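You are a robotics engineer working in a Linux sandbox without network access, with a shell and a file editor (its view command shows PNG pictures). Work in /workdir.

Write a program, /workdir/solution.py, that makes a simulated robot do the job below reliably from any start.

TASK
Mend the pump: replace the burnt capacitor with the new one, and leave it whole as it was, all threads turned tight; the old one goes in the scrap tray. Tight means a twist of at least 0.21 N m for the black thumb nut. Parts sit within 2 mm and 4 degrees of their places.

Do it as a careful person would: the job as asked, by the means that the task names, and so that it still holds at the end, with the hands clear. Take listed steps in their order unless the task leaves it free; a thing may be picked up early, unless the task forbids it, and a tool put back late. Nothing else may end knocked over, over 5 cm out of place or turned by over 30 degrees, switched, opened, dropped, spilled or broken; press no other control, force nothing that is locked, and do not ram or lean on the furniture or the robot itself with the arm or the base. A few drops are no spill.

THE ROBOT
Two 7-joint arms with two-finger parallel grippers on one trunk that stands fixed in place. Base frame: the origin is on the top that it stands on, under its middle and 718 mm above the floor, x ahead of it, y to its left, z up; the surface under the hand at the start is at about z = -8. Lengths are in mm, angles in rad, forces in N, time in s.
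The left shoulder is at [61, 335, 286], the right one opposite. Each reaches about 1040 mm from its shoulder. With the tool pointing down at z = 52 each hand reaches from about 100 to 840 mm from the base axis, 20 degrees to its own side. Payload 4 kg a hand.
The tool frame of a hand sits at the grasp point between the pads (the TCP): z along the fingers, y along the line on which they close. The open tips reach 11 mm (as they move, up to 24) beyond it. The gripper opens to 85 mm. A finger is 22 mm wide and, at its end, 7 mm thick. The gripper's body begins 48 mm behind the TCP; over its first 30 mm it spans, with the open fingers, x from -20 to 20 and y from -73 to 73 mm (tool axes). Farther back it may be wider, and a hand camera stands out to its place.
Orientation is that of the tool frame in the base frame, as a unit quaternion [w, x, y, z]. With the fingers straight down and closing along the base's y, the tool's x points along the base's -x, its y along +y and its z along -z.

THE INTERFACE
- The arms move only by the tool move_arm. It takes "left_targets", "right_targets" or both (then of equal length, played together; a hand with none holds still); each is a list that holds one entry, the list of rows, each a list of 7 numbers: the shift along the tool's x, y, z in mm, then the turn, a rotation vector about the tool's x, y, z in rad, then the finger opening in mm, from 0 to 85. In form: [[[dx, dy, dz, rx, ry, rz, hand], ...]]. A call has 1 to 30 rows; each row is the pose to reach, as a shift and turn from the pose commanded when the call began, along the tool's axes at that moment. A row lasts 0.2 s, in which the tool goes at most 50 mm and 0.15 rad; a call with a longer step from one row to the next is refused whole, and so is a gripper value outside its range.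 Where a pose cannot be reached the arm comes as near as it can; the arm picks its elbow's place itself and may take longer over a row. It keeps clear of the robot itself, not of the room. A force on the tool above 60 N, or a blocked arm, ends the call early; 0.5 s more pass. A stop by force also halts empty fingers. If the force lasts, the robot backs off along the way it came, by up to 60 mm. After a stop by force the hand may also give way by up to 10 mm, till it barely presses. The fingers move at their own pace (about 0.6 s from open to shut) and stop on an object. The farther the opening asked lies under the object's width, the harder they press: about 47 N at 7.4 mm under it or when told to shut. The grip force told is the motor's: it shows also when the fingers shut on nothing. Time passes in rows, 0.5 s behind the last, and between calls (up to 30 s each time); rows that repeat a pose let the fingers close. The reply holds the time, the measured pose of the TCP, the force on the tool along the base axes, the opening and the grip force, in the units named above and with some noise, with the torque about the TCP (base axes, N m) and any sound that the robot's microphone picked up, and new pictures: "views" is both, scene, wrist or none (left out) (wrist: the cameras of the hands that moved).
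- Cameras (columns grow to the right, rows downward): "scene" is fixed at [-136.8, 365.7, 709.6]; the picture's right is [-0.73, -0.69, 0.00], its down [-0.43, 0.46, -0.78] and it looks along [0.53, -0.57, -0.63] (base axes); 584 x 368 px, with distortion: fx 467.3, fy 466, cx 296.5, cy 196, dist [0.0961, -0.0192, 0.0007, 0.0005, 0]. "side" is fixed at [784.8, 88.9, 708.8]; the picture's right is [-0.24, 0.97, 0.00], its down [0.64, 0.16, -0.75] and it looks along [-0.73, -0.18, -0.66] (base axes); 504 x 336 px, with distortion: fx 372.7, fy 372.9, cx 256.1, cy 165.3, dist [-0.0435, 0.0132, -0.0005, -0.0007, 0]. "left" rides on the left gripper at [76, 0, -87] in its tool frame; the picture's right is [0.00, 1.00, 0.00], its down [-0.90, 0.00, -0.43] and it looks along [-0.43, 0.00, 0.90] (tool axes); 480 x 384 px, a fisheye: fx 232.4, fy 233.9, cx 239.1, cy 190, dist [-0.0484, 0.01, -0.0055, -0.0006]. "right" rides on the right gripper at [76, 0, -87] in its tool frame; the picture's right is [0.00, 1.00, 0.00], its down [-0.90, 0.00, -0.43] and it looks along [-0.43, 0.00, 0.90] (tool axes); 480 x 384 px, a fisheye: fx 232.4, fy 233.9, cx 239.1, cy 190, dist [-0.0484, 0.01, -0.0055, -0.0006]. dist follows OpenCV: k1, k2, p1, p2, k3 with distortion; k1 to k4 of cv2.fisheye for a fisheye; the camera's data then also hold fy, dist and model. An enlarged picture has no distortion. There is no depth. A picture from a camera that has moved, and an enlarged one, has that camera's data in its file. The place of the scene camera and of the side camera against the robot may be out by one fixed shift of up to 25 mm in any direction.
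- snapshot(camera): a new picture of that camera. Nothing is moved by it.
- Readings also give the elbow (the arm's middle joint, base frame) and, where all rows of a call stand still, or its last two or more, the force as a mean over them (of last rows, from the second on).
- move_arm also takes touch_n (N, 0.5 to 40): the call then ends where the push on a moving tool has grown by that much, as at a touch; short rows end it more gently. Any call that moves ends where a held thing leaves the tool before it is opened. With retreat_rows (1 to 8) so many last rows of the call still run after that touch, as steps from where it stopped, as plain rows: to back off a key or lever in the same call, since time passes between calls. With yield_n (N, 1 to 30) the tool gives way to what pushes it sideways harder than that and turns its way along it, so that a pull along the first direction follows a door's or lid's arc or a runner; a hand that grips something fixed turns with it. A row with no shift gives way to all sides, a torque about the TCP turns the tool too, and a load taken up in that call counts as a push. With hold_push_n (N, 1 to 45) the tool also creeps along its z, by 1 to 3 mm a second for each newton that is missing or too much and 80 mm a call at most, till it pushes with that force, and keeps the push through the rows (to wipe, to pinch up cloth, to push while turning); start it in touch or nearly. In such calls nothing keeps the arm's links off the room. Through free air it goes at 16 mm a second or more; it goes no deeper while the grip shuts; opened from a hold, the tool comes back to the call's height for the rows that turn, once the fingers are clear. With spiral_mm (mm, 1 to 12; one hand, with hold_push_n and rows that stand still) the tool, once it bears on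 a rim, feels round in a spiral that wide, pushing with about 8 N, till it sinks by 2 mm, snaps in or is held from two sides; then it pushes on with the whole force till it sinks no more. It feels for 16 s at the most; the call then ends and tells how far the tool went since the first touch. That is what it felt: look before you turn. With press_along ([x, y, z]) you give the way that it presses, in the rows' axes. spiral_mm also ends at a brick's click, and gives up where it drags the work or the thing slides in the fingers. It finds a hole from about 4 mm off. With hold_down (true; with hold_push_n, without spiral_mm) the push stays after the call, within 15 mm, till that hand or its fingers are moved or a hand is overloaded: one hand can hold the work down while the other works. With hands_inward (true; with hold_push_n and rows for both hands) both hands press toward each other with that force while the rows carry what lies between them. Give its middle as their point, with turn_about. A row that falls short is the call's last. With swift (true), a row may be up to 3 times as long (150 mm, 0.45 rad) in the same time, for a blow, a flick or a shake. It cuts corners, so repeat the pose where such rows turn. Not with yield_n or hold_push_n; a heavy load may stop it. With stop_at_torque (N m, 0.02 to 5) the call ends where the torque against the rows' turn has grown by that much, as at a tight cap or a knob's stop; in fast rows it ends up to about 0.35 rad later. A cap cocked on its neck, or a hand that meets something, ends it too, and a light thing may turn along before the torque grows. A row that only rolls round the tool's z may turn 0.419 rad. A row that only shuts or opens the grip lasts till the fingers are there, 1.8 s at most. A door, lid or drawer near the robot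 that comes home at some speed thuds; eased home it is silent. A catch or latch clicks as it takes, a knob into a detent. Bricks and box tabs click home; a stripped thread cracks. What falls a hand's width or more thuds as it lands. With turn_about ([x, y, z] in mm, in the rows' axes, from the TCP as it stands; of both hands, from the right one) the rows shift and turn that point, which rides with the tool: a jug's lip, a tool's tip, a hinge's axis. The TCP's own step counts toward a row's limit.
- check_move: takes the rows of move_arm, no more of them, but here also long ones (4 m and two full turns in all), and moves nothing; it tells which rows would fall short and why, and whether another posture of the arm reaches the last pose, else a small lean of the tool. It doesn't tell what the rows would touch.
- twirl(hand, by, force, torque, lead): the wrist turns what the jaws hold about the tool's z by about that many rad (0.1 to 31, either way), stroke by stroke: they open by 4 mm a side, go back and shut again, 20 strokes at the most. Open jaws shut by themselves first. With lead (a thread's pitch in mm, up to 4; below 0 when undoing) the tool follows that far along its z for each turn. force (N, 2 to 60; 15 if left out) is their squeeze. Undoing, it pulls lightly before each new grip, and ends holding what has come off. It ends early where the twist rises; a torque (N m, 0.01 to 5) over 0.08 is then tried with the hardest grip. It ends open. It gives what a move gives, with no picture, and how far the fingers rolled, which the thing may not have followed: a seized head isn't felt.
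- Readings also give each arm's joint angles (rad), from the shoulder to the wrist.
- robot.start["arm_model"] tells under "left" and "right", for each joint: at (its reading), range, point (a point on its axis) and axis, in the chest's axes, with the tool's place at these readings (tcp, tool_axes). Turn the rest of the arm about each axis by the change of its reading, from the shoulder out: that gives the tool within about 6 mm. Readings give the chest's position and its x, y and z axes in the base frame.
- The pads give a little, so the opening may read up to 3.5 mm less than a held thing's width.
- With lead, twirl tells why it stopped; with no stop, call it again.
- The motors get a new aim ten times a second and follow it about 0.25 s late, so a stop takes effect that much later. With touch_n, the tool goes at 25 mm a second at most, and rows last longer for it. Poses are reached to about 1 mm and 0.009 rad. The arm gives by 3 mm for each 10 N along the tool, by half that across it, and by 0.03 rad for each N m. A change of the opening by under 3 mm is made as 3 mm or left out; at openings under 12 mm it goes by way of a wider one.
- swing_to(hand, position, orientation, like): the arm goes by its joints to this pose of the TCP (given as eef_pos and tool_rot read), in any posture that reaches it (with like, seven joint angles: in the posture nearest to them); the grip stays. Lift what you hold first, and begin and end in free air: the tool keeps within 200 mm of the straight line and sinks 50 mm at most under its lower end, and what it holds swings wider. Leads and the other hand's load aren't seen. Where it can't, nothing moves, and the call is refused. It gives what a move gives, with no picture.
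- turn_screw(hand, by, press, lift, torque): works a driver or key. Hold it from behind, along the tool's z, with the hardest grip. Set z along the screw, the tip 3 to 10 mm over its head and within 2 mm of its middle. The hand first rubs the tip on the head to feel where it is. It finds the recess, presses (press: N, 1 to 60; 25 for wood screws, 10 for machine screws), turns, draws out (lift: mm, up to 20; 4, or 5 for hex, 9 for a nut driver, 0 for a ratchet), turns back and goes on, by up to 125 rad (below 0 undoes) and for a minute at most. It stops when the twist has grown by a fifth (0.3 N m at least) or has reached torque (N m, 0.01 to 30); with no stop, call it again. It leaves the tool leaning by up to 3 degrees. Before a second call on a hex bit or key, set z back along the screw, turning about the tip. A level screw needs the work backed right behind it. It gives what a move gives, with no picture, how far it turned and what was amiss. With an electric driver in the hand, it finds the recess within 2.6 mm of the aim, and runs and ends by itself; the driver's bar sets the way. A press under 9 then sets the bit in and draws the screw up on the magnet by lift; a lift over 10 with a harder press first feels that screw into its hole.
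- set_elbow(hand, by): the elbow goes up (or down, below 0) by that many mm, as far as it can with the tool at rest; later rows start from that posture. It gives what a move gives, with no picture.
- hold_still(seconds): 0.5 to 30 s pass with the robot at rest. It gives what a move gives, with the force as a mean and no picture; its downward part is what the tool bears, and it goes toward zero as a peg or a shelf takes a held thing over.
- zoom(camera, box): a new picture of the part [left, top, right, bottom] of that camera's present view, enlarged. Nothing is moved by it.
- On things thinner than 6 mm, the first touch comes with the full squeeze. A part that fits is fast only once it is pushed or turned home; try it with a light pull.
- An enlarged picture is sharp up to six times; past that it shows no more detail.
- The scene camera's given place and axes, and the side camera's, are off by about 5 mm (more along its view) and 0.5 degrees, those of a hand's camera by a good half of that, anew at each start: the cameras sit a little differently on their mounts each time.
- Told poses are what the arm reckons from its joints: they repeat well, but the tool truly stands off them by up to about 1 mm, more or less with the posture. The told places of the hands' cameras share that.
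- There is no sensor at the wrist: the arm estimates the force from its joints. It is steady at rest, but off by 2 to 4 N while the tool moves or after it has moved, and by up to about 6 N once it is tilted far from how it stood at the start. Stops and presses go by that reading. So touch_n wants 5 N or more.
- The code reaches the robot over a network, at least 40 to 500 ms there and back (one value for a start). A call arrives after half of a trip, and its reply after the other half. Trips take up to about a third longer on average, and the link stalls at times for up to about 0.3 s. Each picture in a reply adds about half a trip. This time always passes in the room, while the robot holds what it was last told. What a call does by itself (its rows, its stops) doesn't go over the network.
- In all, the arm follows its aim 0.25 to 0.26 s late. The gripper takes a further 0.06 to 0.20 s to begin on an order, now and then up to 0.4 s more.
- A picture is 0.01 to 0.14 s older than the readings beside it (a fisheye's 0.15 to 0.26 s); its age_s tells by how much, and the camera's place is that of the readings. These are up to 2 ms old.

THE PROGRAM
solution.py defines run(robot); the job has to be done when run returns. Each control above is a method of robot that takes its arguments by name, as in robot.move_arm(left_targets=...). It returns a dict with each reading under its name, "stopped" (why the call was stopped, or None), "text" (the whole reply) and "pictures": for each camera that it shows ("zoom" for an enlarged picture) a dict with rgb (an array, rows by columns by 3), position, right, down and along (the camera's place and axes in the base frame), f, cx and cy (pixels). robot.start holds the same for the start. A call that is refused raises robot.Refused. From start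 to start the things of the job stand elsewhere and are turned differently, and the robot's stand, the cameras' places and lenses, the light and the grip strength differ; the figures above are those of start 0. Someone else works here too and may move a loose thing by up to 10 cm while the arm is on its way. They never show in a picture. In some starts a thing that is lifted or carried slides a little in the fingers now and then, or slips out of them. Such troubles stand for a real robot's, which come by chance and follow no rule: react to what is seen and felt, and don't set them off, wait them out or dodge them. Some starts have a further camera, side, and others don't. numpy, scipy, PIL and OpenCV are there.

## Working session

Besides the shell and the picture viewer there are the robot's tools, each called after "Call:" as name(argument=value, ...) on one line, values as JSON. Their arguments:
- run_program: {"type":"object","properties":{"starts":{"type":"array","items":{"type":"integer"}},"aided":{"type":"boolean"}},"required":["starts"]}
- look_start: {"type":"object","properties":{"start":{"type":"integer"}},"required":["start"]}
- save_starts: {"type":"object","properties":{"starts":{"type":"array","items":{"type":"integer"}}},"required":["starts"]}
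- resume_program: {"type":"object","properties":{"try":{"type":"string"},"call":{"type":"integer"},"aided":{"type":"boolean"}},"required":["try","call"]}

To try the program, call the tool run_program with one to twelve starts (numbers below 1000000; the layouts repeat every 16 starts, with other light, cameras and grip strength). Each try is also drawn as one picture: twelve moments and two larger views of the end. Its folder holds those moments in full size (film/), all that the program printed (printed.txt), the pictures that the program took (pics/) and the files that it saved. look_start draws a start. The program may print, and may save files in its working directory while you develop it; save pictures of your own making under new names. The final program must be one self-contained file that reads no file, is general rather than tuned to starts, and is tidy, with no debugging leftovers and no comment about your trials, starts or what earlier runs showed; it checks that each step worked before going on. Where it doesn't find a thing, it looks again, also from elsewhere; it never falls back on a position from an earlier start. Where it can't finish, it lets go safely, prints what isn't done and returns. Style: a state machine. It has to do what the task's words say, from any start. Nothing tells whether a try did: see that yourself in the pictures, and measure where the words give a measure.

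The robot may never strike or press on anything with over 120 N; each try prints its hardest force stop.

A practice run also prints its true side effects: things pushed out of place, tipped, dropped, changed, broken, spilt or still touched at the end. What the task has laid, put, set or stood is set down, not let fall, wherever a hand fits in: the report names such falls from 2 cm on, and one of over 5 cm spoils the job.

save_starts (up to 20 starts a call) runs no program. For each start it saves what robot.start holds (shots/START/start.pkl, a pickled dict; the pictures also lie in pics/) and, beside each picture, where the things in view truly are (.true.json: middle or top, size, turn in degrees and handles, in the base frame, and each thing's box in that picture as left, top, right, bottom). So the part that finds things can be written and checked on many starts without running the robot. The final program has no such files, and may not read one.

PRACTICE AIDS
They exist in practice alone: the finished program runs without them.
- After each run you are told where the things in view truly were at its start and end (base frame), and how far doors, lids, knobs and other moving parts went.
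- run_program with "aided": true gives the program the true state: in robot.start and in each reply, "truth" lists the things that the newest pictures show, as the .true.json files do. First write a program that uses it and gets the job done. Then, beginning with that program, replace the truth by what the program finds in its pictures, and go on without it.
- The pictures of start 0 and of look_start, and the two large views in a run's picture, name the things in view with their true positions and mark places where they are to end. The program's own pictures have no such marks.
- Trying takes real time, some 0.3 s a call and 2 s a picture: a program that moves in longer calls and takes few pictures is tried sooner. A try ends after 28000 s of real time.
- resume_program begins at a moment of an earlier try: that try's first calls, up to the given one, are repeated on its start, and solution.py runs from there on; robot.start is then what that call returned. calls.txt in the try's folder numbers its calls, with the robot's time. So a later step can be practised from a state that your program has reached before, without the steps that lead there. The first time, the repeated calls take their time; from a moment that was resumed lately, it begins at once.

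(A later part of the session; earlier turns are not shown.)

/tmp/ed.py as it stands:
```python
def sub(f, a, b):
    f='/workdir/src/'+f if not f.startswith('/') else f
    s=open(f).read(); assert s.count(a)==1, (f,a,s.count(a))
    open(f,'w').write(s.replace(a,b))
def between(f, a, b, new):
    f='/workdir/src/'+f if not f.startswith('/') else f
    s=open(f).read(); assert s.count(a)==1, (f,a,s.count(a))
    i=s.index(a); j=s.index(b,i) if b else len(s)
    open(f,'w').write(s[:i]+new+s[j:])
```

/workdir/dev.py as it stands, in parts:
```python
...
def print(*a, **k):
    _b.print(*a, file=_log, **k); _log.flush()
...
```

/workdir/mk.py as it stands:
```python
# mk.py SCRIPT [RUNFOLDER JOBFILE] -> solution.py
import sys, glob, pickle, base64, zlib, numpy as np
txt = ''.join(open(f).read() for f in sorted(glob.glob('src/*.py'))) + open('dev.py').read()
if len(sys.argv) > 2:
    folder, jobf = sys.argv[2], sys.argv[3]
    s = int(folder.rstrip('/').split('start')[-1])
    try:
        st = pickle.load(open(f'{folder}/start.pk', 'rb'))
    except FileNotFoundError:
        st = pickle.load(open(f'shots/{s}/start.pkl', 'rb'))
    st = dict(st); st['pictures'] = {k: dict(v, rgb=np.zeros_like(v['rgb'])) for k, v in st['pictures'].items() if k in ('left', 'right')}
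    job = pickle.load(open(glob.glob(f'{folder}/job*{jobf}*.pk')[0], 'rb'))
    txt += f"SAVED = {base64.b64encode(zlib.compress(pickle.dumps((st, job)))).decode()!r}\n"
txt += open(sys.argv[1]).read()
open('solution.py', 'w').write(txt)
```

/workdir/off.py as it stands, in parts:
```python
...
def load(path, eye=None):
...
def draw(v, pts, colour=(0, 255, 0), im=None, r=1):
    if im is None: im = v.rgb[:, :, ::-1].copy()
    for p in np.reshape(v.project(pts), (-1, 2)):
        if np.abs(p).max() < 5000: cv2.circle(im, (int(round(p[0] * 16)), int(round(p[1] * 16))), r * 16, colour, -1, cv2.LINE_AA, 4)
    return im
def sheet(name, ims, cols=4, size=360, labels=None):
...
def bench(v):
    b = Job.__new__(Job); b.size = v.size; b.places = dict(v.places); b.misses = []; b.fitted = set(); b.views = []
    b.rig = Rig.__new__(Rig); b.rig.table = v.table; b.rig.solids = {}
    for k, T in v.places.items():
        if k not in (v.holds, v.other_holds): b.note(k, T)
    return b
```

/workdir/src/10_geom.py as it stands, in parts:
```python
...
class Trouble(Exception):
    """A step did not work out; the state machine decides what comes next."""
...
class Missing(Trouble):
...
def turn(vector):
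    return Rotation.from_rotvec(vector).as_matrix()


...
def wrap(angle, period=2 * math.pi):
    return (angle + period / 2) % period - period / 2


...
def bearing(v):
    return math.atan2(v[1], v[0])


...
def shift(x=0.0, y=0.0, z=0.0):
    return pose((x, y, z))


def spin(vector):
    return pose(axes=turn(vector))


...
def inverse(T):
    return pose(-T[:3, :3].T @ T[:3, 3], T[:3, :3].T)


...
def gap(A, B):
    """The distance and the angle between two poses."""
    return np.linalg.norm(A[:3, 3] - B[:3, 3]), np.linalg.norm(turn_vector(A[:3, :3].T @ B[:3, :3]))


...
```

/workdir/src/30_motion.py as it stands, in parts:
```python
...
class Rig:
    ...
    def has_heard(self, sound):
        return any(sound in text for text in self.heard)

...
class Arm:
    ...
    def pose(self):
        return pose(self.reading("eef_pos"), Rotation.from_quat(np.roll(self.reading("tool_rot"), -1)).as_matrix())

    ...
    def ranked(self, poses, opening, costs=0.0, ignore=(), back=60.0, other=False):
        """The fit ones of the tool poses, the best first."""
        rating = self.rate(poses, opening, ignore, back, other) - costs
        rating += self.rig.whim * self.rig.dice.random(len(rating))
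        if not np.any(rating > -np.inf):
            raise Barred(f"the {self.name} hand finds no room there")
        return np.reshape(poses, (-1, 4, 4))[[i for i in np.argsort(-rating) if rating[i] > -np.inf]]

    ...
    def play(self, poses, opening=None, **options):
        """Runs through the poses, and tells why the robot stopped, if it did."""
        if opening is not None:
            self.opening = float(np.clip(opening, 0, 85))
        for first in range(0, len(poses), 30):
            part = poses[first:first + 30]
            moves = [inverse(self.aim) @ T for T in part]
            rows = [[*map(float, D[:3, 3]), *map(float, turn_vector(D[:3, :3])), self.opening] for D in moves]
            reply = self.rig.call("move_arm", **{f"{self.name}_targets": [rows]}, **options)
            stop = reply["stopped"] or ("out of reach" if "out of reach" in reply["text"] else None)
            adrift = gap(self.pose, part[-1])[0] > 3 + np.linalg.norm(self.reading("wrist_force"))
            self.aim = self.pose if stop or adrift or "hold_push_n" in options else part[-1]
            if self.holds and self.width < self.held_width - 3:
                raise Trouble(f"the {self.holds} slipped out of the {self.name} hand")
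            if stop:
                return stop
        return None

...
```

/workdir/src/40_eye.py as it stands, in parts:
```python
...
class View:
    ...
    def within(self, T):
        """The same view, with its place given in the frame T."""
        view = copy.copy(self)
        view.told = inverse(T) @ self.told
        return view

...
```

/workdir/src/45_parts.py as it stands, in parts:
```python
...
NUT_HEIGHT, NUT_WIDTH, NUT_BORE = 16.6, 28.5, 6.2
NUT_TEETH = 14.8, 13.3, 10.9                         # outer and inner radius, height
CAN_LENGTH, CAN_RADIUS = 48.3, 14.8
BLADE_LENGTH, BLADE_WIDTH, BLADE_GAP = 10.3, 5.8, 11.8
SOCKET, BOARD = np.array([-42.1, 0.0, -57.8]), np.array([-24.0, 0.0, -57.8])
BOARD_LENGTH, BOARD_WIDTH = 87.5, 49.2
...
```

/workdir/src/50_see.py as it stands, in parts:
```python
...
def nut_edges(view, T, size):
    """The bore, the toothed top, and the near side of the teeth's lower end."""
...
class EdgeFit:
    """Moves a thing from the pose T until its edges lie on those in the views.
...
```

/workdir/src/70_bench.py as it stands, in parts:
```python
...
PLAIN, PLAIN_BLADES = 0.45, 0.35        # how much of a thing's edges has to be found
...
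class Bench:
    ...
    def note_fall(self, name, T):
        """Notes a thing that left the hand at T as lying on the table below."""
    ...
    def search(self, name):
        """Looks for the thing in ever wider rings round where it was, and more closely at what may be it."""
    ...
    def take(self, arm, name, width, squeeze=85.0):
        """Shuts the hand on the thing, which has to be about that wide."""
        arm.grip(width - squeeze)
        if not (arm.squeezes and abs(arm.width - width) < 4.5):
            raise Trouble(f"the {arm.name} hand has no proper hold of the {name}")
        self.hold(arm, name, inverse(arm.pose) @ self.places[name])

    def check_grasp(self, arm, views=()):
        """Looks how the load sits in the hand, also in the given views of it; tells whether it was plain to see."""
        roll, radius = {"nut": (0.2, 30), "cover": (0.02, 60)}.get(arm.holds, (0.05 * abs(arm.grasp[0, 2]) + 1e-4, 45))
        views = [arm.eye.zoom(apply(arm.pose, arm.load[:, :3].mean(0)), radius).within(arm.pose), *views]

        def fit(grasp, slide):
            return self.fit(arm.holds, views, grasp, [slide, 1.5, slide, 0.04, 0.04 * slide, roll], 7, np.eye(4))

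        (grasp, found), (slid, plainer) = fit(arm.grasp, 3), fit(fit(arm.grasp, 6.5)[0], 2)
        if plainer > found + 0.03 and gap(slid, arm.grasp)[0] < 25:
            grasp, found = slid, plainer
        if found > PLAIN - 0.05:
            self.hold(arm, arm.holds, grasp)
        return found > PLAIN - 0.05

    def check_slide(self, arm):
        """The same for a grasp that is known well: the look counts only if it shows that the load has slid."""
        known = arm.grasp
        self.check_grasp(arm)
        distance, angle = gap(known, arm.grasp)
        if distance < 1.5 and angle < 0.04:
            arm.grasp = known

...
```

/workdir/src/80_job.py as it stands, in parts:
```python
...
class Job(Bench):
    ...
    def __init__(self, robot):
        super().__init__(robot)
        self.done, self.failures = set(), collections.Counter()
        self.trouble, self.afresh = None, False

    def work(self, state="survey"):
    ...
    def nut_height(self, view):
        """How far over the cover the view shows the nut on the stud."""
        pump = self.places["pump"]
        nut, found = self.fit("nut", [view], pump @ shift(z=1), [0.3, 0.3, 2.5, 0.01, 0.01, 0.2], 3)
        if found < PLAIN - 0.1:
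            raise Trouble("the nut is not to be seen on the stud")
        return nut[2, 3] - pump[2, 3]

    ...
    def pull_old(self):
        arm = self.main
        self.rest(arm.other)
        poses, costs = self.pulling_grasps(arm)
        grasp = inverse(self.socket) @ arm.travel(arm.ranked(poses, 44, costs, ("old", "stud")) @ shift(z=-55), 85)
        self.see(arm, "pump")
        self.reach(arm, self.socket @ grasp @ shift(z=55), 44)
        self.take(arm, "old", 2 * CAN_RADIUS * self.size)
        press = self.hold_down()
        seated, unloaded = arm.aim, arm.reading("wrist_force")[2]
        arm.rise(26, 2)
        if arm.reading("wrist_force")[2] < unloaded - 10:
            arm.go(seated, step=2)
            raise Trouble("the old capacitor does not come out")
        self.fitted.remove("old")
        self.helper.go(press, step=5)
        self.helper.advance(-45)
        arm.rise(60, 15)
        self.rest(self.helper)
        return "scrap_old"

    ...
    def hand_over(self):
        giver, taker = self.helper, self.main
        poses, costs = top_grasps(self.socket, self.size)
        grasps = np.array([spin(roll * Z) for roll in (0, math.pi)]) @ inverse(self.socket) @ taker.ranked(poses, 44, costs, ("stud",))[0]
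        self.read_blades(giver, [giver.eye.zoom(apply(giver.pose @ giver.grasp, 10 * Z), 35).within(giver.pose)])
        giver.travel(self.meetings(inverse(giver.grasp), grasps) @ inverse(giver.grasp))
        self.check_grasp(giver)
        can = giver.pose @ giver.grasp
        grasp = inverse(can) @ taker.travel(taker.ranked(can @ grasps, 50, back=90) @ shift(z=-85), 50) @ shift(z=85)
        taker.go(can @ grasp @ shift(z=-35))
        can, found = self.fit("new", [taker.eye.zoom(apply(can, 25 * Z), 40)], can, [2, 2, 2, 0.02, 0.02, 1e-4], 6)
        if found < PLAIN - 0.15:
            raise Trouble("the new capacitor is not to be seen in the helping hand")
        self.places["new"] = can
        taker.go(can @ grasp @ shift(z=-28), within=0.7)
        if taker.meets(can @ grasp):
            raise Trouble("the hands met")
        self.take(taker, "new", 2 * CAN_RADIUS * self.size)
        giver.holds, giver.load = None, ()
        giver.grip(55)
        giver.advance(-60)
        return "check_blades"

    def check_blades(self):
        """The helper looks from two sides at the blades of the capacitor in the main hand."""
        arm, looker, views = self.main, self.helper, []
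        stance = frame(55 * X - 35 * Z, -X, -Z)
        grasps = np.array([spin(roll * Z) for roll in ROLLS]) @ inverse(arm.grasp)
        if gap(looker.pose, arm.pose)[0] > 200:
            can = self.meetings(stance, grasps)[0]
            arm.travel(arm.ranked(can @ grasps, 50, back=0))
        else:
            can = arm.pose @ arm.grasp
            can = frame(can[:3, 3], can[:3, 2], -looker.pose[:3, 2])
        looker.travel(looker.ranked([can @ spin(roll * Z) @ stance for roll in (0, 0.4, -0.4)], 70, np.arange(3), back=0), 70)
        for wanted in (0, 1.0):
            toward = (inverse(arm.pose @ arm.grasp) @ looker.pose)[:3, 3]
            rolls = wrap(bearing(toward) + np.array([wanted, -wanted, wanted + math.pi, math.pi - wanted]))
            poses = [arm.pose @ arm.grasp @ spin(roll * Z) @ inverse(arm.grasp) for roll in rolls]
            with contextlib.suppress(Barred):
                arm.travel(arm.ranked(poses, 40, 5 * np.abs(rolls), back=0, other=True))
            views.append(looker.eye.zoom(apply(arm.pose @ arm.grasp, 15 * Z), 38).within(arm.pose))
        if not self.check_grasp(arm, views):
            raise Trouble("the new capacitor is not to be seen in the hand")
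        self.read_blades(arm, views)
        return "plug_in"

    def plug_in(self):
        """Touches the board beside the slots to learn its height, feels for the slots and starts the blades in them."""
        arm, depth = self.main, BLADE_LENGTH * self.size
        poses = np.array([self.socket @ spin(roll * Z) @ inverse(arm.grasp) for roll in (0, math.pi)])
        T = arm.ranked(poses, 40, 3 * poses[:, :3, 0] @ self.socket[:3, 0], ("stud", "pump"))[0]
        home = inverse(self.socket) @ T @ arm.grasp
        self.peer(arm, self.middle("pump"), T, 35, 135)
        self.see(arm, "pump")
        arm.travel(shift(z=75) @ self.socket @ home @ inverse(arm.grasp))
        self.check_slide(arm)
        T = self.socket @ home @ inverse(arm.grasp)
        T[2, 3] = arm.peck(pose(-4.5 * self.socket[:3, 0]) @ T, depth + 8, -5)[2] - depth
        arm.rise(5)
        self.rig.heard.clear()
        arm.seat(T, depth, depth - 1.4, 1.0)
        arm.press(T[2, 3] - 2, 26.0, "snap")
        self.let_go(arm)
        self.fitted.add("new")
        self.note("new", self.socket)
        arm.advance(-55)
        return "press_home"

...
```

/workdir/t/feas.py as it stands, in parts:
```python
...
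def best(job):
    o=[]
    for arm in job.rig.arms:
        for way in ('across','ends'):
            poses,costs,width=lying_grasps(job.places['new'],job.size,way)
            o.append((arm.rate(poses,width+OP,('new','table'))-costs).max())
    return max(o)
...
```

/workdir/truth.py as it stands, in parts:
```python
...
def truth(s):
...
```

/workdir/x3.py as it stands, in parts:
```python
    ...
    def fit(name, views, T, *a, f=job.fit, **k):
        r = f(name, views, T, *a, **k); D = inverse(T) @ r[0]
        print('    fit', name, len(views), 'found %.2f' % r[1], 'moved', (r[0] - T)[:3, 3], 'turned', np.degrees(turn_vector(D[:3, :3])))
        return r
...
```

```bash
cd /workdir && cat > t/n1.py <<'E'
import sys; sys.path.insert(0,'/workdir')
from off import *
ims=[];lab=[]
for n in ('299','311','314','326','329','339'):
    v=load(f'runs/022_start56/v{n}_tighten_zl'); b=bench(v); pump=v.places['pump']
    T,f=b.fit('nut',[v],pump@shift(z=1),[0.3,0.3,2.5,0.01,0.01,0.2],3)
    p,_=nut_edges(v,T,v.size); im=draw(v,p); ims.append(im); lab.append(f'{n} {f:.2f}')
sheet('a',ims,3,420,lab)
E
OMP_NUM_THREADS=1 python3 t/n1.py
cat > t/roll.py <<'E'
import sys,re; sys.path.insert(0,'/workdir')
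from off import *
for r in sorted(f for p in sys.argv[1:] for f in glob.glob(f'runs/{p}')):
    out=[]
    for f in sorted(glob.glob(r+'/v*plug_in*.pkl')):
        d=pickle.load(open(f,'rb')); t=d['truth'].get('new capacitor')
        if not t or d['holds']!='new': continue
        T=d['tool']@d['grasp']; out.append(f"{math.degrees(wrap(math.radians(t['yaw'])-bearing(T[:3,0]),math.pi)):.0f}/{t['tilt']}")
    st='';z=[]
    for l in open(r+'/log.txt'):
        if l.startswith('== '): st=l.split()[1]; z+=['|']*(st in('plug_in','press_home'))
        if st in('plug_in','press_home') and ("'touch_n': 12}" in l or 'snap' in l):
            z.append(re.search(r'p=\[[^]]*, ([-\d.]+)\]',l)[1]+'s'*('snap' in l))
    print(r[5:],out,' '.join(z))
E
python3 t/roll.py '01[3-9]_*' '02*'
```

```text
013_start16 [] 
013_start17 [] 
013_start18 ['-0/0', '-0/0'] | 181.4 169.1s
013_start19 ['12/10', '12/11', '16/21', '16/21'] | 190.9 190.8 190.9 190.9 191.0 190.8 190.7 190.7 190.7 190.8 190.8 190.4 190.0 189.8 189.9 189.0 189.6 189.5 | 188.3 189.1 189.1 188.7 188.7 187.7 187.1 185.6 184.8
013_start20 [] 
013_start21 ['-0/1', '-1/1'] | 178.2 168.7s
013_start22 [] 
013_start23 [] 
013_start24 [] 
013_start25 ['2/7', '1/7'] | 181.2 181.2 181.2 181.1 181.1 181.0 181.3 180.9 181.1 181.1 181.0 180.9 180.9 180.8 177.6 169.8s
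013_start26 [] 
013_start27 ['4/1', '4/1'] | 185.4 174.1sTraceback (most recent call last):
  File "/workdir/t/roll.py", line 10, in <module>
    for l in open(r+'/log.txt'):
             ~~~~^^^^^^^^^^^^^^
FileNotFoundError: [Errno 2] No such file or directory: 'runs/014_start8/log.txt'
```

View /workdir/view/a.png

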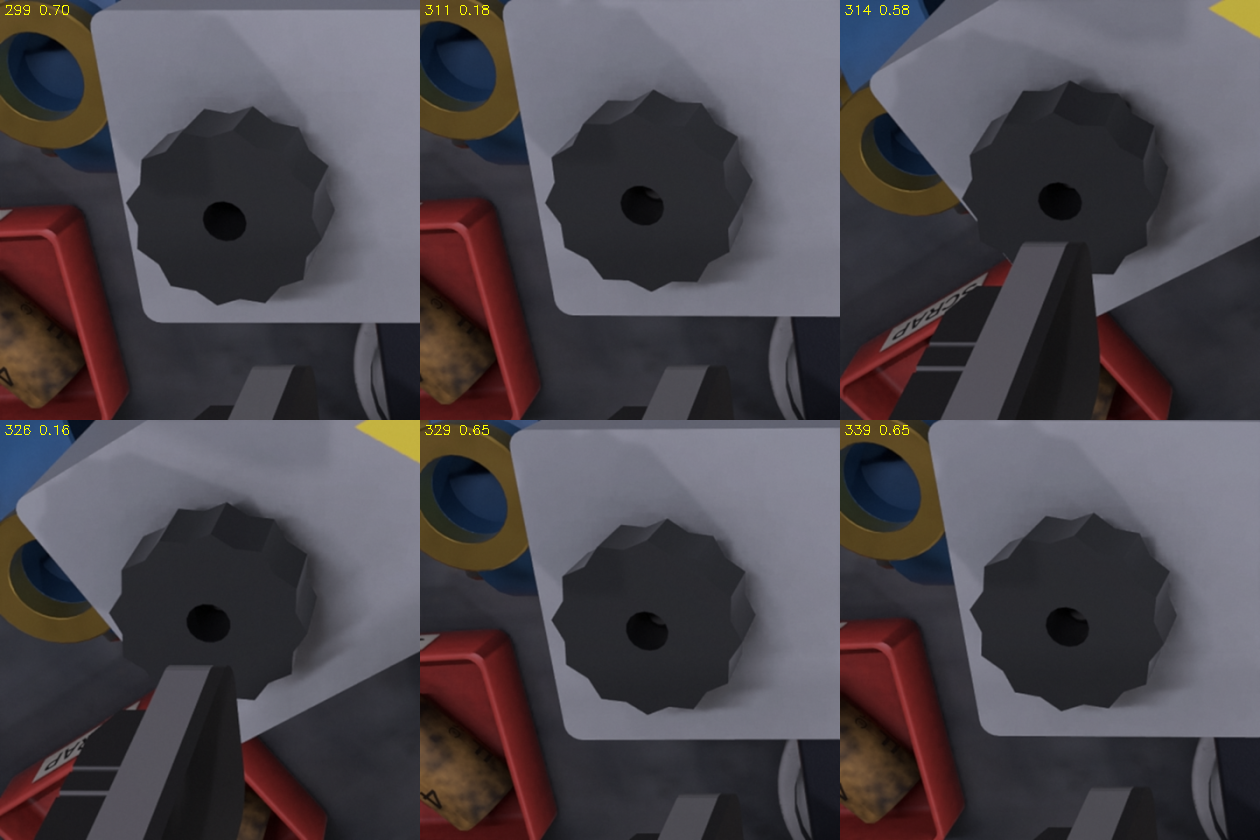

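```bash
cd /workdir && sed -i 's/^    out=\[\]$/    out=[]\n    if not os.path.exists(r+"\/log.txt"): continue/' t/roll.py && python3 t/roll.py '01[4-9]_*' '02*' | grep -v '\[\] $'
```

```text
015_start29 ['12/0', '12/0', '3/0', '3/0', '8/3', '8/3', '5/0', '6/0', '-14/0', '-14/0', '2/0', '2/0'] | 188.5 189.1 188.9 189.0 189.2 187.9 188.9 188.1 189.0 188.9 189.0 188.8 | 186.6 188.7 188.6 186.4 186.5 189.0 188.1 188.9 186.6 186.6 188.4 188.8 | 188.6 188.6 188.6 188.4 188.9 189.9 190.2 188.8 190.1 188.3 189.8 188.4 | 190.2 190.0 190.1 188.1 190.0 189.8 190.0 188.1 190.0 189.9 188.1 188.9 | 190.1 190.1 189.8 190.0 189.8 189.9 189.9 189.9 189.5 189.8 190.1 189.9 | 187.4 187.1 188.9 187.2 187.2 189.9 187.6 186.4 176.2s
015_start30 ['1/0', '1/0'] | 186.7
015_start31 ['-0/0', '-0/0', '-0/1', '-0/1'] | 179.3 179.0 179.0 179.2 181.8 179.3 181.8 181.6 179.2 179.2 181.7 181.7 | 178.8 178.8 179.1 181.6 181.8 178.1
015_start32 ['2/0', '2/0'] | 171.8 149.5s
015_start33 ['-1/1', '-0/1', '-24/1', '-23/0', '-23/0', '-23/0', '16/1', '17/1', '16/0', '16/0', '-22/1', '-21/1'] | 173.7 173.0 173.1 176.0 176.0 176.1 173.9 175.5 173.0 172.8 172.9 172.8 | 176.0 175.9 176.0 175.7 175.9 175.9 175.9 175.8 175.8 175.8 176.0 175.8 | 176.0 175.8 175.8 175.6 175.6 175.9 175.6 175.6 175.9 175.8 175.6 176.0 | 175.6 175.5 175.5 175.8 175.6 175.5 175.6 175.7 175.9 175.5 175.7 175.7 | 175.3 175.5 175.6 175.8 175.5 175.6 175.4 175.5 175.5 175.7 175.4 175.6 | 175.5 175.6 175.3 175.0 175.2 175.4 175.4 175.5 175.2 175.4 175.3 175.4
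015_start34 ['1/0', '0/0'] | 180.2 166.4s
015_start35 ['0/0', '0/0'] | 178.9 168.6s
015_start37 ['-1/0', '-0/0'] | 177.4 175.5 167.1s
015_start38 ['7/0', '7/0', '7/0', '7/0', '10/0', '10/0', '7/0', '7/0', '-9/0', '-9/0', '1/0', '1/0'] | 187.4 185.7 187.6 185.7 187.7 185.4 186.9 187.5 187.5 187.7 185.5 187.1 | 187.0 187.3 187.3 185.7 187.5 185.7 187.4 187.1 187.3 187.4 185.8 187.1 | 186.1 187.3 187.3 187.3 186.1 187.2 186.2 187.3 187.3 187.1 186.1 187.4 | 185.3 187.0 185.3 187.0 187.0 187.1 186.8 186.7 187.3 185.3 185.5 185.4 | 186.8 186.9 187.0 185.7 187.0 187.0 185.7 187.0 187.0 185.7 186.8 186.8 | 184.0
015_start40 ['2/1', '1/1'] | 193.3 192.9 191.0
016_start30 ['1/0', '1/0', '1/1', '1/1', '1/3', '1/3', '1/3', '0/3'] | 189.1 186.0 | 202.5 197.2s
017_start31 ['-0/0', '-0/0', '-1/1', '-1/1', '0/2', '0/2'] | 181.7 178.7 | 193.9 190.3s
018_start38 ['-0/0', '-0/0', '-0/1', '-0/3', '-0/3', '-0/3', '-0/3'] | 187.5 182.2 | 200.8 196.0s
019_start40 ['1/0', '2/0', '2/1', '1/2', '1/2', '1/2'] | 193.7 193.3 188.4 | 206.9 202.1s
020_start28 ['10/1', '10/1'] | 190.2 190.0 190.3 190.1 190.2 188.7 | 204.8 196.1s
020_start33 ['1/0', '0/0'] | 177.1 175.0 | 187.5 182.6s
020_start36 ['1/0', '1/0'] | 195.8 193.7 | 209.7 204.8s
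020_start39 ['-1/4', '-1/4'] | 184.9 180.9 174.9s |
020_start41 ['-1/0', '-1/0'] | 180.4 175.6 | 191.5 186.9s
020_start42 ['-0/0', '-0/0'] | 184.3 181.6 | 195.9 191.1s
020_start43 ['-0/1', '-0/1'] | 187.0 182.3 | 199.4 195.1s
020_start44 ['1/0', '1/0'] | 188.5 186.0 177.8s |
020_start45 ['1/0', '1/0'] | 190.4 185.8 179.6s |
020_start46 ['-0/0', '-0/0'] | 188.7 183.6 178.0s |
020_start47 ['2/0', '2/0'] | 181.7 179.0 | 193.2 188.5s
020_start48 ['1/0', '1/0'] | 173.2 168.9 163.7s |
022_start49 ['-1/1', '-0/1'] | 176.8 173.6 | 187.6 183.4s
022_start50 ['2/0', '2/0'] | 181.9 181.6 179.3 | 194.8 190.4s
022_start51 ['-9/1', '-9/1'] | 182.9 182.9 181.5 | 201.0 | 200.9 | 200.5 | 200.4 | 197.6 191.7s
022_start52 ['-1/0', '-0/0'] | 196.4 190.0 | 209.0 205.0s
022_start53 ['2/0', '2/0'] | 182.6 180.2 | 192.7 187.9s
022_start54 ['2/0', '2/0'] | 187.9 187.8 185.2 | 204.5 195.9s
022_start55 ['0/1', '0/1'] | 185.4 182.2 | 197.2 191.8s
022_start56 ['1/0', '2/0'] | 195.1 190.0 | 206.7 201.5s
022_start57 ['9/0', '10/0', '2/1', '2/0'] | 183.6 182.7 182.6 182.5 182.5 183.6 183.5 183.4 183.5 182.4 183.6 | 183.6 180.7 | 192.9 187.7s
022_start58 ['2/0', '2/0'] | 183.8 178.6 173.1s |
022_start59 ['-3/1', '-3/0'] | 186.9 184.7 | 203.7 195.3s
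022_start64 ['1/0', '1/0'] | 175.6 173.0 | 186.3 181.9s
```

```bash
cd /workdir && cat > t/n2.py <<'E'
import sys,re; sys.path.insert(0,'/workdir')
from off import *
from multiprocessing import Pool
fs=[]
for r in sorted(glob.glob('runs/02[02]_*')):
    L=open(r+'/log.txt').read().split('\n')
    for a,b in zip(L,L[1:]):
        m=re.match(r'\s+picture (v\d+_(tighten|unscrew)_z.)',a)
        if m and 'fit nut' in b: fs.append(r+'/'+m[1])
def one(f):
    v=load(f)
    if v.holds: return None
    b=bench(v); pump=v.places['pump']; t=v.truth['black thumb nut']['centre'][2]-NUT_HEIGHT/2*v.size-pump[2,3]
    out=[t]
    for s in (0.3,0.6,1.0):
        T,fo=b.fit('nut',[v],pump@shift(z=1),[s,s,2.5,0.01,0.01,0.2],3); out+=[T[2,3]-pump[2,3]-t,fo]
    return f,out
with Pool(2) as p: R=[r for r in p.map(one,fs) if r]
A=np.array([r[1] for r in R])
print(len(A)); print(np.percentile(A,[0,5,50,95,100],axis=0))
for f,o in R:
    if min(o[2::2])<0.5: print(f,np.round(o,2))
E
OMP_NUM_THREADS=1 python3 t/n2.py
```

```text
85
[[-1.42 -1.46  0.16 -1.29  0.46 -1.36  0.47]
 [-1.03 -1.03  0.5  -0.93  0.55 -0.6   0.56]
 [ 0.35  0.27  0.7   0.37  0.71  0.5   0.73]
 [ 4.03  1.63  0.88  1.89  0.89  2.2   0.89]
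 [ 6.67  2.91  0.93  2.86  0.93  2.5   0.94]]
runs/022_start55/v107_unscrew_zl [6.67 0.18 0.49 0.51 0.57 0.6  0.58]
runs/022_start56/v311_tighten_zl [-0.77  0.32  0.18  0.83  0.64  0.96  0.65]
runs/022_start56/v326_tighten_zl [-1.03  2.91  0.16  2.86  0.46  2.36  0.47]
runs/022_start57/v082_unscrew_zl [1.92 0.95 0.43 1.99 0.69 2.24 0.73]
```

```bash
cd /workdir && cat > t/roll2.py <<'E'
import sys,re; sys.path.insert(0,'/workdir')
from off import *
for r in sorted(f for p in sys.argv[1:] for f in glob.glob(f'runs/{p}')):
    out=[]
    for f in sorted(glob.glob(r+'/v*plug_in*.pkl')+glob.glob(r+'/v*check_blades*.pkl')):
        d=pickle.load(open(f,'rb')); t=d['truth'].get('new capacitor')
        p='' if d['holds']=='new' else 'other_'
        if not t or d[p+'holds']!='new': continue
        T=d[p+'tool']@d[p+'grasp']
        a=np.radians(np.arange(-45,45,0.5)); e=[abs(wrap(math.radians(t['yaw'])-bearing((T@spin(x*Z))[:3,0]),math.pi)) for x in a]
        x=a[np.argmin(e)]; G=d[p+'grasp']@spin(x*Z)
        out.append(f"{f.split('/')[-1][1:7]} err{math.degrees(x):.0f} inhand{math.degrees(wrap(bearing(G[:3,0]),math.pi)):.0f} w{d[p+'width']}")
    print(r[5:],' | '.join(out))
E
python3 t/roll2.py '02[02]*'
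```

```text
020_start28 168_ch err0 inhand-0 w29.3 | 170_ch err10 inhand-10 w28.8 | 171_ch err10 inhand-10 w28.8 | 176_pl err10 inhand-12 w28.4 | 178_pl err10 inhand-12 w28.4
020_start33 187_ch err1 inhand-1 w27.5 | 189_ch err2 inhand-2 w27.5 | 190_ch err2 inhand-2 w27.5 | 195_pl err0 inhand-2 w27.5 | 197_pl err0 inhand-2 w27.5
020_start36 226_ch err1 inhand-1 w32.3 | 228_ch err0 inhand-0 w32.3 | 229_ch err0 inhand-0 w32.3 | 237_pl err1 inhand-1 w32.3 | 239_pl err1 inhand-1 w32.3
020_start39 165_ch err14 inhand-14 w29.3 | 167_ch err13 inhand-13 w29.3 | 168_ch err13 inhand-13 w29.3 | 172_pl err-1 inhand-11 w28.9 | 174_pl err-1 inhand-11 w28.9
020_start41 168_ch err8 inhand-8 w28.4 | 170_ch err7 inhand-7 w28.4 | 171_ch err7 inhand-7 w28.4 | 176_pl err-0 inhand-7 w28.4 | 178_pl err-0 inhand-7 w28.4
020_start42 162_ch err-1 inhand1 w28.4 | 164_ch err0 inhand0 w28.4 | 165_ch err0 inhand0 w28.4 | 170_pl err0 inhand1 w28.4 | 172_pl err0 inhand1 w28.4
020_start43 172_ch err2 inhand-1 w29.1 | 174_ch err2 inhand-2 w29.1 | 175_ch err2 inhand-2 w29.1 | 182_pl err-0 inhand-1 w29.1 | 184_pl err-0 inhand-1 w29.1
020_start44 168_ch err0 inhand-1 w29.1 | 170_ch err0 inhand-0 w29.1 | 171_ch err0 inhand-0 w29.1 | 175_pl err1 inhand-0 w29.1 | 177_pl err1 inhand-0 w29.1
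020_start45 167_ch err-2 inhand3 w29.6 | 169_ch err-2 inhand3 w29.6 | 170_ch err-2 inhand3 w29.6 | 174_pl err0 inhand3 w29.6 | 176_pl err0 inhand3 w29.6
020_start46 164_ch err-0 inhand1 w29.6 | 167_ch err2 inhand-1 w29.6 | 168_ch err2 inhand-1 w29.6 | 173_pl err0 inhand1 w29.6 | 175_pl err0 inhand1 w29.6
020_start47 166_ch err-0 inhand0 w28.0 | 168_ch err-0 inhand0 w28.0 | 169_ch err-0 inhand0 w28.0 | 173_pl err2 inhand-0 w28.0 | 175_pl err2 inhand-0 w28.0
020_start48 228_ch err1 inhand-1 w28.1 | 230_ch err2 inhand-2 w28.1 | 231_ch err2 inhand-2 w28.1 | 235_pl err0 inhand-2 w28.1 | 237_pl err0 inhand-2 w28.1
022_start49 218_ch err0 inhand-0 w27.5 | 220_ch err1 inhand-1 w27.5 | 221_ch err1 inhand-1 w27.5 | 226_pl err-0 inhand-0 w27.5 | 228_pl err-0 inhand-0 w27.5
022_start50 184_ch err0 inhand0 w28.6 | 186_ch err-0 inhand1 w28.6 | 187_ch err-0 inhand1 w28.6 | 193_pl err2 inhand-0 w28.6 | 195_pl err2 inhand-0 w28.6
022_start51 239_ch err0 inhand0 w29.6 | 241_ch err-1 inhand1 w29.6 | 242_ch err0 inhand-0 w29.6 | 247_pl err-8 inhand10 w28.8 | 249_pl err-8 inhand10 w28.8
022_start52 209_ch err0 inhand-1 w32.4 | 211_ch err0 inhand-1 w32.4 | 212_ch err0 inhand-1 w32.4 | 219_pl err-1 inhand-0 w32.4 | 221_pl err0 inhand-1 w32.4
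022_start53 175_ch err0 inhand0 w29.2 | 177_ch err-2 inhand3 w29.2 | 178_ch err-2 inhand3 w29.2 | 184_pl err2 inhand-0 w29.2 | 186_pl err2 inhand-0 w29.2
022_start54 222_ch err2 inhand-2 w30.4 | 225_ch err6 inhand-6 w30.1 | 226_ch err6 inhand-6 w30.1 | 232_pl err2 inhand-6 w30.1 | 234_pl err2 inhand-6 w30.1
022_start55 203_ch err1 inhand-1 w29.6 | 205_ch err1 inhand-1 w29.6 | 206_ch err1 inhand-1 w29.6 | 210_pl err0 inhand-1 w29.6 | 212_pl err0 inhand-1 w29.6
022_start56 184_ch err5 inhand-5 w29.9 | 186_ch err5 inhand-5 w29.9 | 187_ch err5 inhand-5 w29.9 | 192_pl err2 inhand-5 w29.9 | 194_pl err2 inhand-5 w29.9
022_start57 194_ch err0 inhand-0 w28.3 | 196_ch err0 inhand-0 w28.3 | 197_ch err0 inhand-0 w28.3 | 202_pl err10 inhand-11 w27.9 | 204_pl err10 inhand-12 w27.9 | 264_ch err10 inhand-11 w27.9 | 266_ch err9 inhand-10 w27.9 | 267_ch err9 inhand-10 w27.9 | 271_pl err2 inhand-11 w27.9 | 274_pl err2 inhand-11 w27.9
022_start58 194_ch err-1 inhand1 w28.5 | 196_ch err-2 inhand2 w28.5 | 197_ch err-2 inhand2 w28.5 | 201_pl err2 inhand1 w28.5 | 203_pl err2 inhand1 w28.5
022_start59 174_ch err-1 inhand1 w29.3 | 176_ch err-7 inhand7 w29.3 | 177_ch err-7 inhand7 w29.3 | 183_pl err-3 inhand7 w29.3 | 185_pl err-3 inhand7 w29.3
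022_start64 211_ch err-0 inhand1 w27.9 | 213_ch err-2 inhand2 w27.9 | 214_ch err-2 inhand2 w27.9 | 223_pl err0 inhand1 w27.9 | 225_pl err0 inhand1 w27.9
```

```bash
cd /workdir && cat t/g1.py; cat ed.py
```

```text
# in-hand fits from a perturbed grasp
import sys; sys.path.insert(0,'/workdir')
from off import *
import time
rng=np.random.default_rng(0)
def regrasp(name,v,grasp,size):
    roll = {"nut": 0.2, "cover": 0.02}.get(name, 0.05 * abs(grasp[0, 2]) + 1e-4)
    f=lambda g,k: EdgeFit(name,[v],g,size,[3*k,1.5,3*k,0.04,0.12*k,roll],np.eye(4)).best(7)
    a=f(grasp,1); b=f(grasp,2.2); c=f(b[0],0.7)
    return a,b,c
fs=[f for p in sys.argv[1:] for f in sorted(glob.glob(p))]
ims=[]
for f in fs:
    v=load(f)
    if not v.holds: continue
    w=v.within(v.tool); r=regrasp(v.holds,w,v.grasp,v.size); best=max(r,key=lambda x:x[1])[0]
    d=lambda A,B: '%4.1f/%2.0f'%(np.linalg.norm((A-B)[:3,3]),np.degrees(np.arccos(min(1,A[:3,2]@B[:3,2]))))
    out=[' '.join('%.2f'%x[1] for x in r), d(best,v.grasp),'|']
    for k in range(3):
        g=pose([rng.uniform(-6,6),0,-rng.uniform(0,8)],turn(rng.choice([-1,1])*rng.uniform(.15,.4)*Y))@best
        out+=['%.2f %s'%(x[1],d(x[0],best)) for x in regrasp(v.holds,w,g,v.size)[::2]]+['|']
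    print(f[14:-7],*out,flush=True)
    pts,_=EDGES[v.holds][0](w,best,v.size); ims.append(draw(w,apply(best,pts)))
sheet('a',ims,4,300)
def sub(f, a, b):
    f='/workdir/src/'+f if not f.startswith('/') else f
    s=open(f).read(); assert s.count(a)==1, (f,a,s.count(a))
    open(f,'w').write(s.replace(a,b))
def between(f, a, b, new):
    f='/workdir/src/'+f if not f.startswith('/') else f
    s=open(f).read(); assert s.count(a)==1, (f,a,s.count(a))
    i=s.index(a); j=s.index(b,i) if b else len(s)
    open(f,'w').write(s[:i]+new+s[j:])
```

```bash
cd /workdir && cat > t/g2.py <<'E'
import sys,re,time; sys.path.insert(0,'/workdir')
from off import *
from multiprocessing import Pool
def fitter(name,v,g0,size):
    roll = {"nut": 0.2, "cover": 0.02}.get(name, 0.05 * abs(g0[0, 2]) + 1e-4)
    return lambda g,s: EdgeFit(name,[v],g,size,[s,1.5,s,0.04,0.04*s,roll],np.eye(4)).best(7)
def old(name,v,g0,size):
    fit=fitter(name,v,g0,size)
    (g,f),(s,p)=fit(g0,3),fit(fit(g0,6.5)[0],2)
    return (s,p) if p>f+0.03 and gap(s,g0)[0]<25 else (g,f)
def new(name,v,g0,size):
    fit=fitter(name,v,g0,size)
    pads=shift(z=8)
    g,f=fit(g0,3)
    s,p=fit(max((fit(pads@spin(a*Y)@inverse(pads)@g0,4) for a in (-0.45,-0.15,0.15,0.45)),key=lambda r:r[1])[0],2)
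    return (s,p) if p>f+0.03 else (g,f)
fs=[]
for r in sorted(glob.glob('runs/02[02]_*')):
    L=open(r+'/log.txt').read().split('\n')
    for a,b,c,d in zip(L,L[1:],L[2:],L[3:]):
        m=re.match(r'\s+picture (v\d+_\w+_z.)',a)
        if m and all(re.match(r'\s+fit \w+ 1',x) for x in (b,c,d)): fs.append(r+'/'+m[1])
fs=fs[::3]+[f for f in fs if 'start51' in f and 'recover_zr' in f]
def one(f):
    rng=np.random.default_rng(abs(hash(f[-25:]))%1000)
    v=load(f); w=v.within(v.tool)
    a,b=old(v.holds,w,v.grasp,v.size),new(v.holds,w,v.grasp,v.size); best=max((a,b),key=lambda r:r[1])[0]
    d=lambda A:(np.linalg.norm((A-best)[:3,3]),np.degrees(np.arccos(min(1,A[:3,2]@best[:3,2]))))
    P=shift(z=10); g=P@pose([rng.uniform(-5,5),0,-rng.uniform(0,7)],turn(rng.choice([-1,1])*rng.uniform(.1,.5)*Y))@inverse(P)@best
    R=[a,b,old(v.holds,w,g,v.size),new(v.holds,w,g,v.size)]
    return f,v.holds,[(r[1],*d(r[0])) for r in R],d(v.grasp)
with Pool(2) as p: R=p.map(one,fs)
A=np.array([r[2] for r in R]); print(len(R),'good',((A[...,1]<2.5)&(A[...,2]<4)).sum(0),'bad accepted',(((A[...,1]>=2.5)|(A[...,2]>=4))&(A[...,0]>0.4)).sum(0))
for f,h,r,d in R:
    if max(x[1] for x in r)>2.5 or max(x[2] for x in r)>4: print(f[9:],h,' | '.join('%.2f %.1f/%.0f'%x for x in r),'  was %.1f/%.0f'%d)
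E
time OMP_NUM_THREADS=1 PYTHONHASHSEED=1 python3 t/g2.py
```

```text
60 good [54 60 56 56] bad accepted [0 0 4 4]
start42/v145_pick_new_zr new 0.59 0.0/0 | 0.59 0.0/0 | 0.60 0.1/0 | 0.56 4.7/6   was 0.7/0
start44/v208_fit_cover_zl cover 0.67 0.0/0 | 0.67 0.0/0 | 0.67 0.0/0 | 0.65 38.7/32   was 1.0/1
start46/v206_fit_cover_zl cover 0.66 0.0/0 | 0.66 0.0/0 | 0.68 38.4/33 | 0.66 0.0/0   was 1.0/0
start51/v170_pick_new_zr new 0.36 11.2/9 | 0.70 0.0/0 | 0.67 0.5/0 | 0.67 0.5/0   was 3.9/31
start51/v189_recover_zr new 0.35 2.9/15 | 0.44 0.0/0 | 0.67 11.1/7 | 0.66 10.9/7   was 9.7/36
start52/v221_plug_in_zl new 0.66 0.0/0 | 0.66 0.0/0 | 0.44 35.5/52 | 0.66 0.0/0   was 0.5/0
start51/v181_recover_zr new 0.39 7.8/14 | 0.68 0.0/0 | 0.69 0.2/0 | 0.70 0.1/0   was 3.0/31
start51/v189_recover_zr new 0.35 2.9/15 | 0.44 0.0/0 | 0.67 11.1/7 | 0.66 10.9/7   was 9.7/36
start51/v194_recover_zr new 0.32 11.3/7 | 0.71 0.0/0 | 0.69 0.2/0 | 0.69 0.2/0   was 3.2/29
start51/v198_recover_zr new 0.36 12.0/7 | 0.68 0.0/0 | 0.67 0.0/0 | 0.67 0.0/0   was 3.6/27
real	7m11.463s
user	11m49.972s
sys	1m37.202s
```

```bash
cd /workdir && cat > /tmp/e.py <<'E'
from ed import *
between('70_bench.py','''        (grasp, found), (slid, plainer) = fit(arm.grasp, 3)''','''        if found > PLAIN - 0.05:''','''        grasp, found = fit(arm.grasp, 3)
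        swung = [fit(shift(z=8) @ spin(angle * Y) @ shift(z=-8) @ arm.grasp, 4) for angle in (-0.5, -0.17, 0.17, 0.5)]
        slid, plainer = fit(max(swung, key=lambda result: result[1] * (gap(result[0], arm.grasp)[0] < 25))[0], 2)
        if plainer > found + 0.03:
            grasp, found = slid, plainer
''')
sub('80_job.py','[0.3, 0.3, 2.5, 0.01, 0.01, 0.2]','[0.6, 0.6, 2.5, 0.01, 0.01, 0.2]')
sub('45_parts.py','''CAN_LENGTH, CAN_RADIUS = 48.3, 14.8
''','''CAN_LENGTH, CAN_RADIUS = 48.3, 14.8
CAN_FLAT = math.pi / 16                              # the roll at which the fingers meet two of its narrow faces
''')
sub('80_job.py','''        grasps = np.array([spin(roll * Z) for roll in (0, math.pi)]) @ inverse(self.socket) @ taker.ranked(poses, 44, costs, ("stud",))[0]
''','''        grasp = inverse(self.socket) @ taker.ranked(poses, 44, costs, ("stud",))[0]
        grasps = np.array([spin((roll + CAN_FLAT) * Z) @ grasp for roll in (0, math.pi)])
''')
sub('80_job.py','''        arm, looker, views = self.main, self.helper, []
''','''        arm, looker, views = self.main, self.helper, []
        self.checked_width = arm.width
''')
sub('80_job.py','''        self.trouble, self.afresh = None, False
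''','''        self.trouble, self.afresh, self.checked_width = None, False, 0.0
''')
sub('80_job.py','''        self.check_slide(arm)
        T = self.socket @ home @ inverse(arm.grasp)
''','''        self.check_slide(arm)
        if abs(arm.width - self.checked_width) > 0.25:
            raise Trouble("the new capacitor has rolled in the fingers")
        T = self.socket @ home @ inverse(arm.grasp)
''')
sub('80_job.py','depth - 1.4, 1.0','depth - 1.7, 1.0')
E
PYTHONPATH=. python3 /tmp/e.py && OMP_NUM_THREADS=1 timeout 550 python3 t/dry.py 2 4 2>&1 | tail -12; python3 mk.py go.py
```

```text
2 1 left {'r': 8, 'l': 8} 280 21s nut [ 142. -114.] cover [  32. -185.] press [-11.  14.] z[-0.8 -0.3 -0.5] meet [410. 134. 210.]
4 1 left {'r': 8, 'l': 8} 359 13s nut [177.  -6.] cover [173. 114.] press [ -6. -16.] z[ 0.4  0.9 -0.4] RELAY right 64 to [  7. 119.   1.] meet [201. 130. 297.]
```

```bash
cd /workdir && grep -B2 "TROUBLE.*slipped" runs/0{1[3-9],2}*/log.txt | sed -E 's/ q=\[[^]]*\]//; s/move_arm //; s/F=.*w=/w=/; s/runs.//; s/.log.txt//' | cut -c1-220; grep -c "heard: pop" runs/02[02]*/log.txt | tr '\n' ' '; grep -h -o "heard: .*" runs/02*/log.txt | sort | uniq -c
```

```text
020_start36-  #172 right n=1  t=542.9 p=[18.3, 71.6, 16.4] w=64.2/41.1 
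020_start36-  #173 right n=4  t=544.3 p=[27.7, 95.5, 70.0] w=47.5/2.5 stopped in row 4 (right hand): the held thing left the tool; the commanded pose is now the measured one
020_start36:!! TROUBLE pick_new the new slipped out of the right hand ['pick_new', 'pick', 'advance', 'go', 'play']
--
020_start36-  #302 left n=10  t=771.9 p=[272.3, 107.4, 157.5] w=32.3/41.4 
020_start36-  #303 left n=9  t=773.2 p=[286.0, 168.8, 191.6] w=0.0/32.3 heard: thud | stopped in row 5 (left hand): the held thing left the tool; the commanded pose is now the measured one
020_start36:!! TROUBLE start_nut the nut slipped out of the left hand ['start_nut', 'see_cover', 'peer', 'travel', 'play']
--
020_start48-    blades 0.71 roll -51
020_start48-  #171 left n=10  t=507.1 p=[248.1, -100.3, 203.5] w=0.0/27.5 heard: thud | stopped in row 8 (left hand): the held thing left the tool; the commanded pose is now the measured one
020_start48:!! TROUBLE hand_over the new slipped out of the left hand ['hand_over', 'travel', 'play']
--
022_start54-  #167 right n=1  t=497.0 p=[356.9, 138.7, 27.9] w=30.1/42.9 
022_start54-  #168 right n=4  t=498.5 p=[343.4, 148.8, 73.6] w=0.0/33.5 stopped in row 4 (right hand): the held thing left the tool; the commanded pose is now the measured one
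022_start54:!! TROUBLE pick_new the new slipped out of the right hand ['pick_new', 'pick', 'advance', 'go', 'play']
runs/020_start28/log.txt:1 runs/020_start33/log.txt:1 runs/020_start36/log.txt:1 runs/020_start39/log.txt:1 runs/020_start41/log.txt:1 runs/020_start42/log.txt:1 runs/020_start43/log.txt:1 runs/020_start44/log.txt:1 runs/020_start45/log.txt:1 runs/020_start46/log.txt:1 runs/020_start47/log.txt:1 runs/020_start48/log.txt:1 runs/022_start49/log.txt:1 runs/022_start50/log.txt:1 runs/022_start51/log.txt:1 runs/022_start52/log.txt:1 runs/022_start53/log.txt:1 runs/022_start54/log.txt:1 runs/022_start55/log.txt:1 runs/022_start56/log.txt:1 runs/022_start57/log.txt:1 runs/022_start58/log.txt:1 runs/022_start59/log.txt:1 runs/022_start64/log.txt:1      24 heard: pop
     24 heard: snap
      1 heard: thud | stopped in row 5 (left hand): the held thing left the tool; the commanded pose is now the measured one
      1 heard: thud | stopped in row 8 (left hand): the held thing left the tool; the commanded pose is now the measured one
```

```bash
cd /workdir && cat > t/blk.py <<'E'
import sys,re; sys.path.insert(0,'/workdir')
from off import *
ims={};
for r in sorted(glob.glob('runs/02[02]_*')):
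    n=int(r.split('start')[1])%16
    f=sorted(glob.glob(r+'/v*pick_new_z*.png'))[0]
    v=load(f); t=v.truth
    ims[n]=(v.rgb[:,:,::-1].copy(),f"{n} tilt {t['new capacitor']['tilt']} d {np.linalg.norm(np.subtract(t['new capacitor']['centre'],t['spares block']['centre'])):.0f}")
k=sorted(ims); sheet('a',[ims[i][0] for i in k],6,220,[ims[i][1] for i in k])
E
python3 t/blk.py
```

```text
(no output)
```

View /workdir/view/a.png

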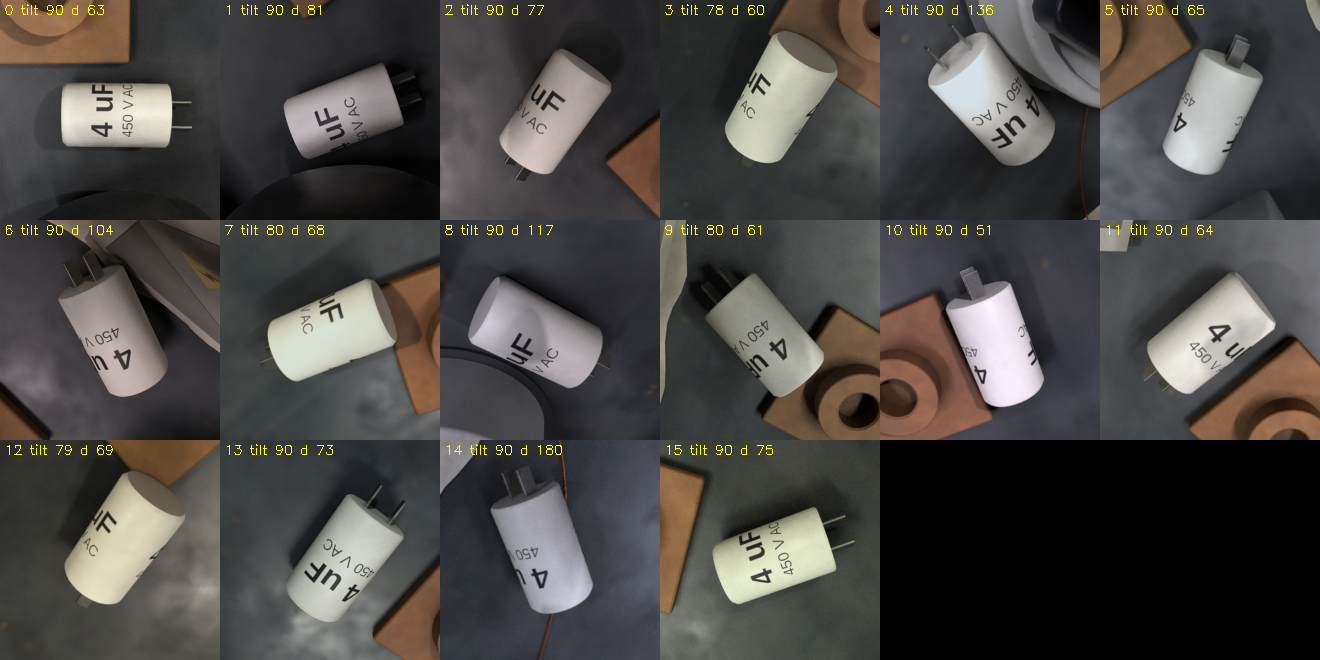

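```bash
cd /workdir && cat > /tmp/e.py <<'E'
from ed import *
sub('80_job.py','''        self.take(arm, "old", 2 * CAN_RADIUS * self.size)
        press''','''        try:
            self.take(arm, "old", 2 * CAN_RADIUS * self.size)
        except Trouble:
            if self.rig.has_heard("pop"):       # it has come out before, so it has slipped and fallen off the pump
                self.fitted.remove("old")
                self.note_fall("old", self.socket)
            raise Missing("old") from None
        press''')
E
PYTHONPATH=. python3 /tmp/e.py && python3 mk.py go.py
```

```text
(no output)
```

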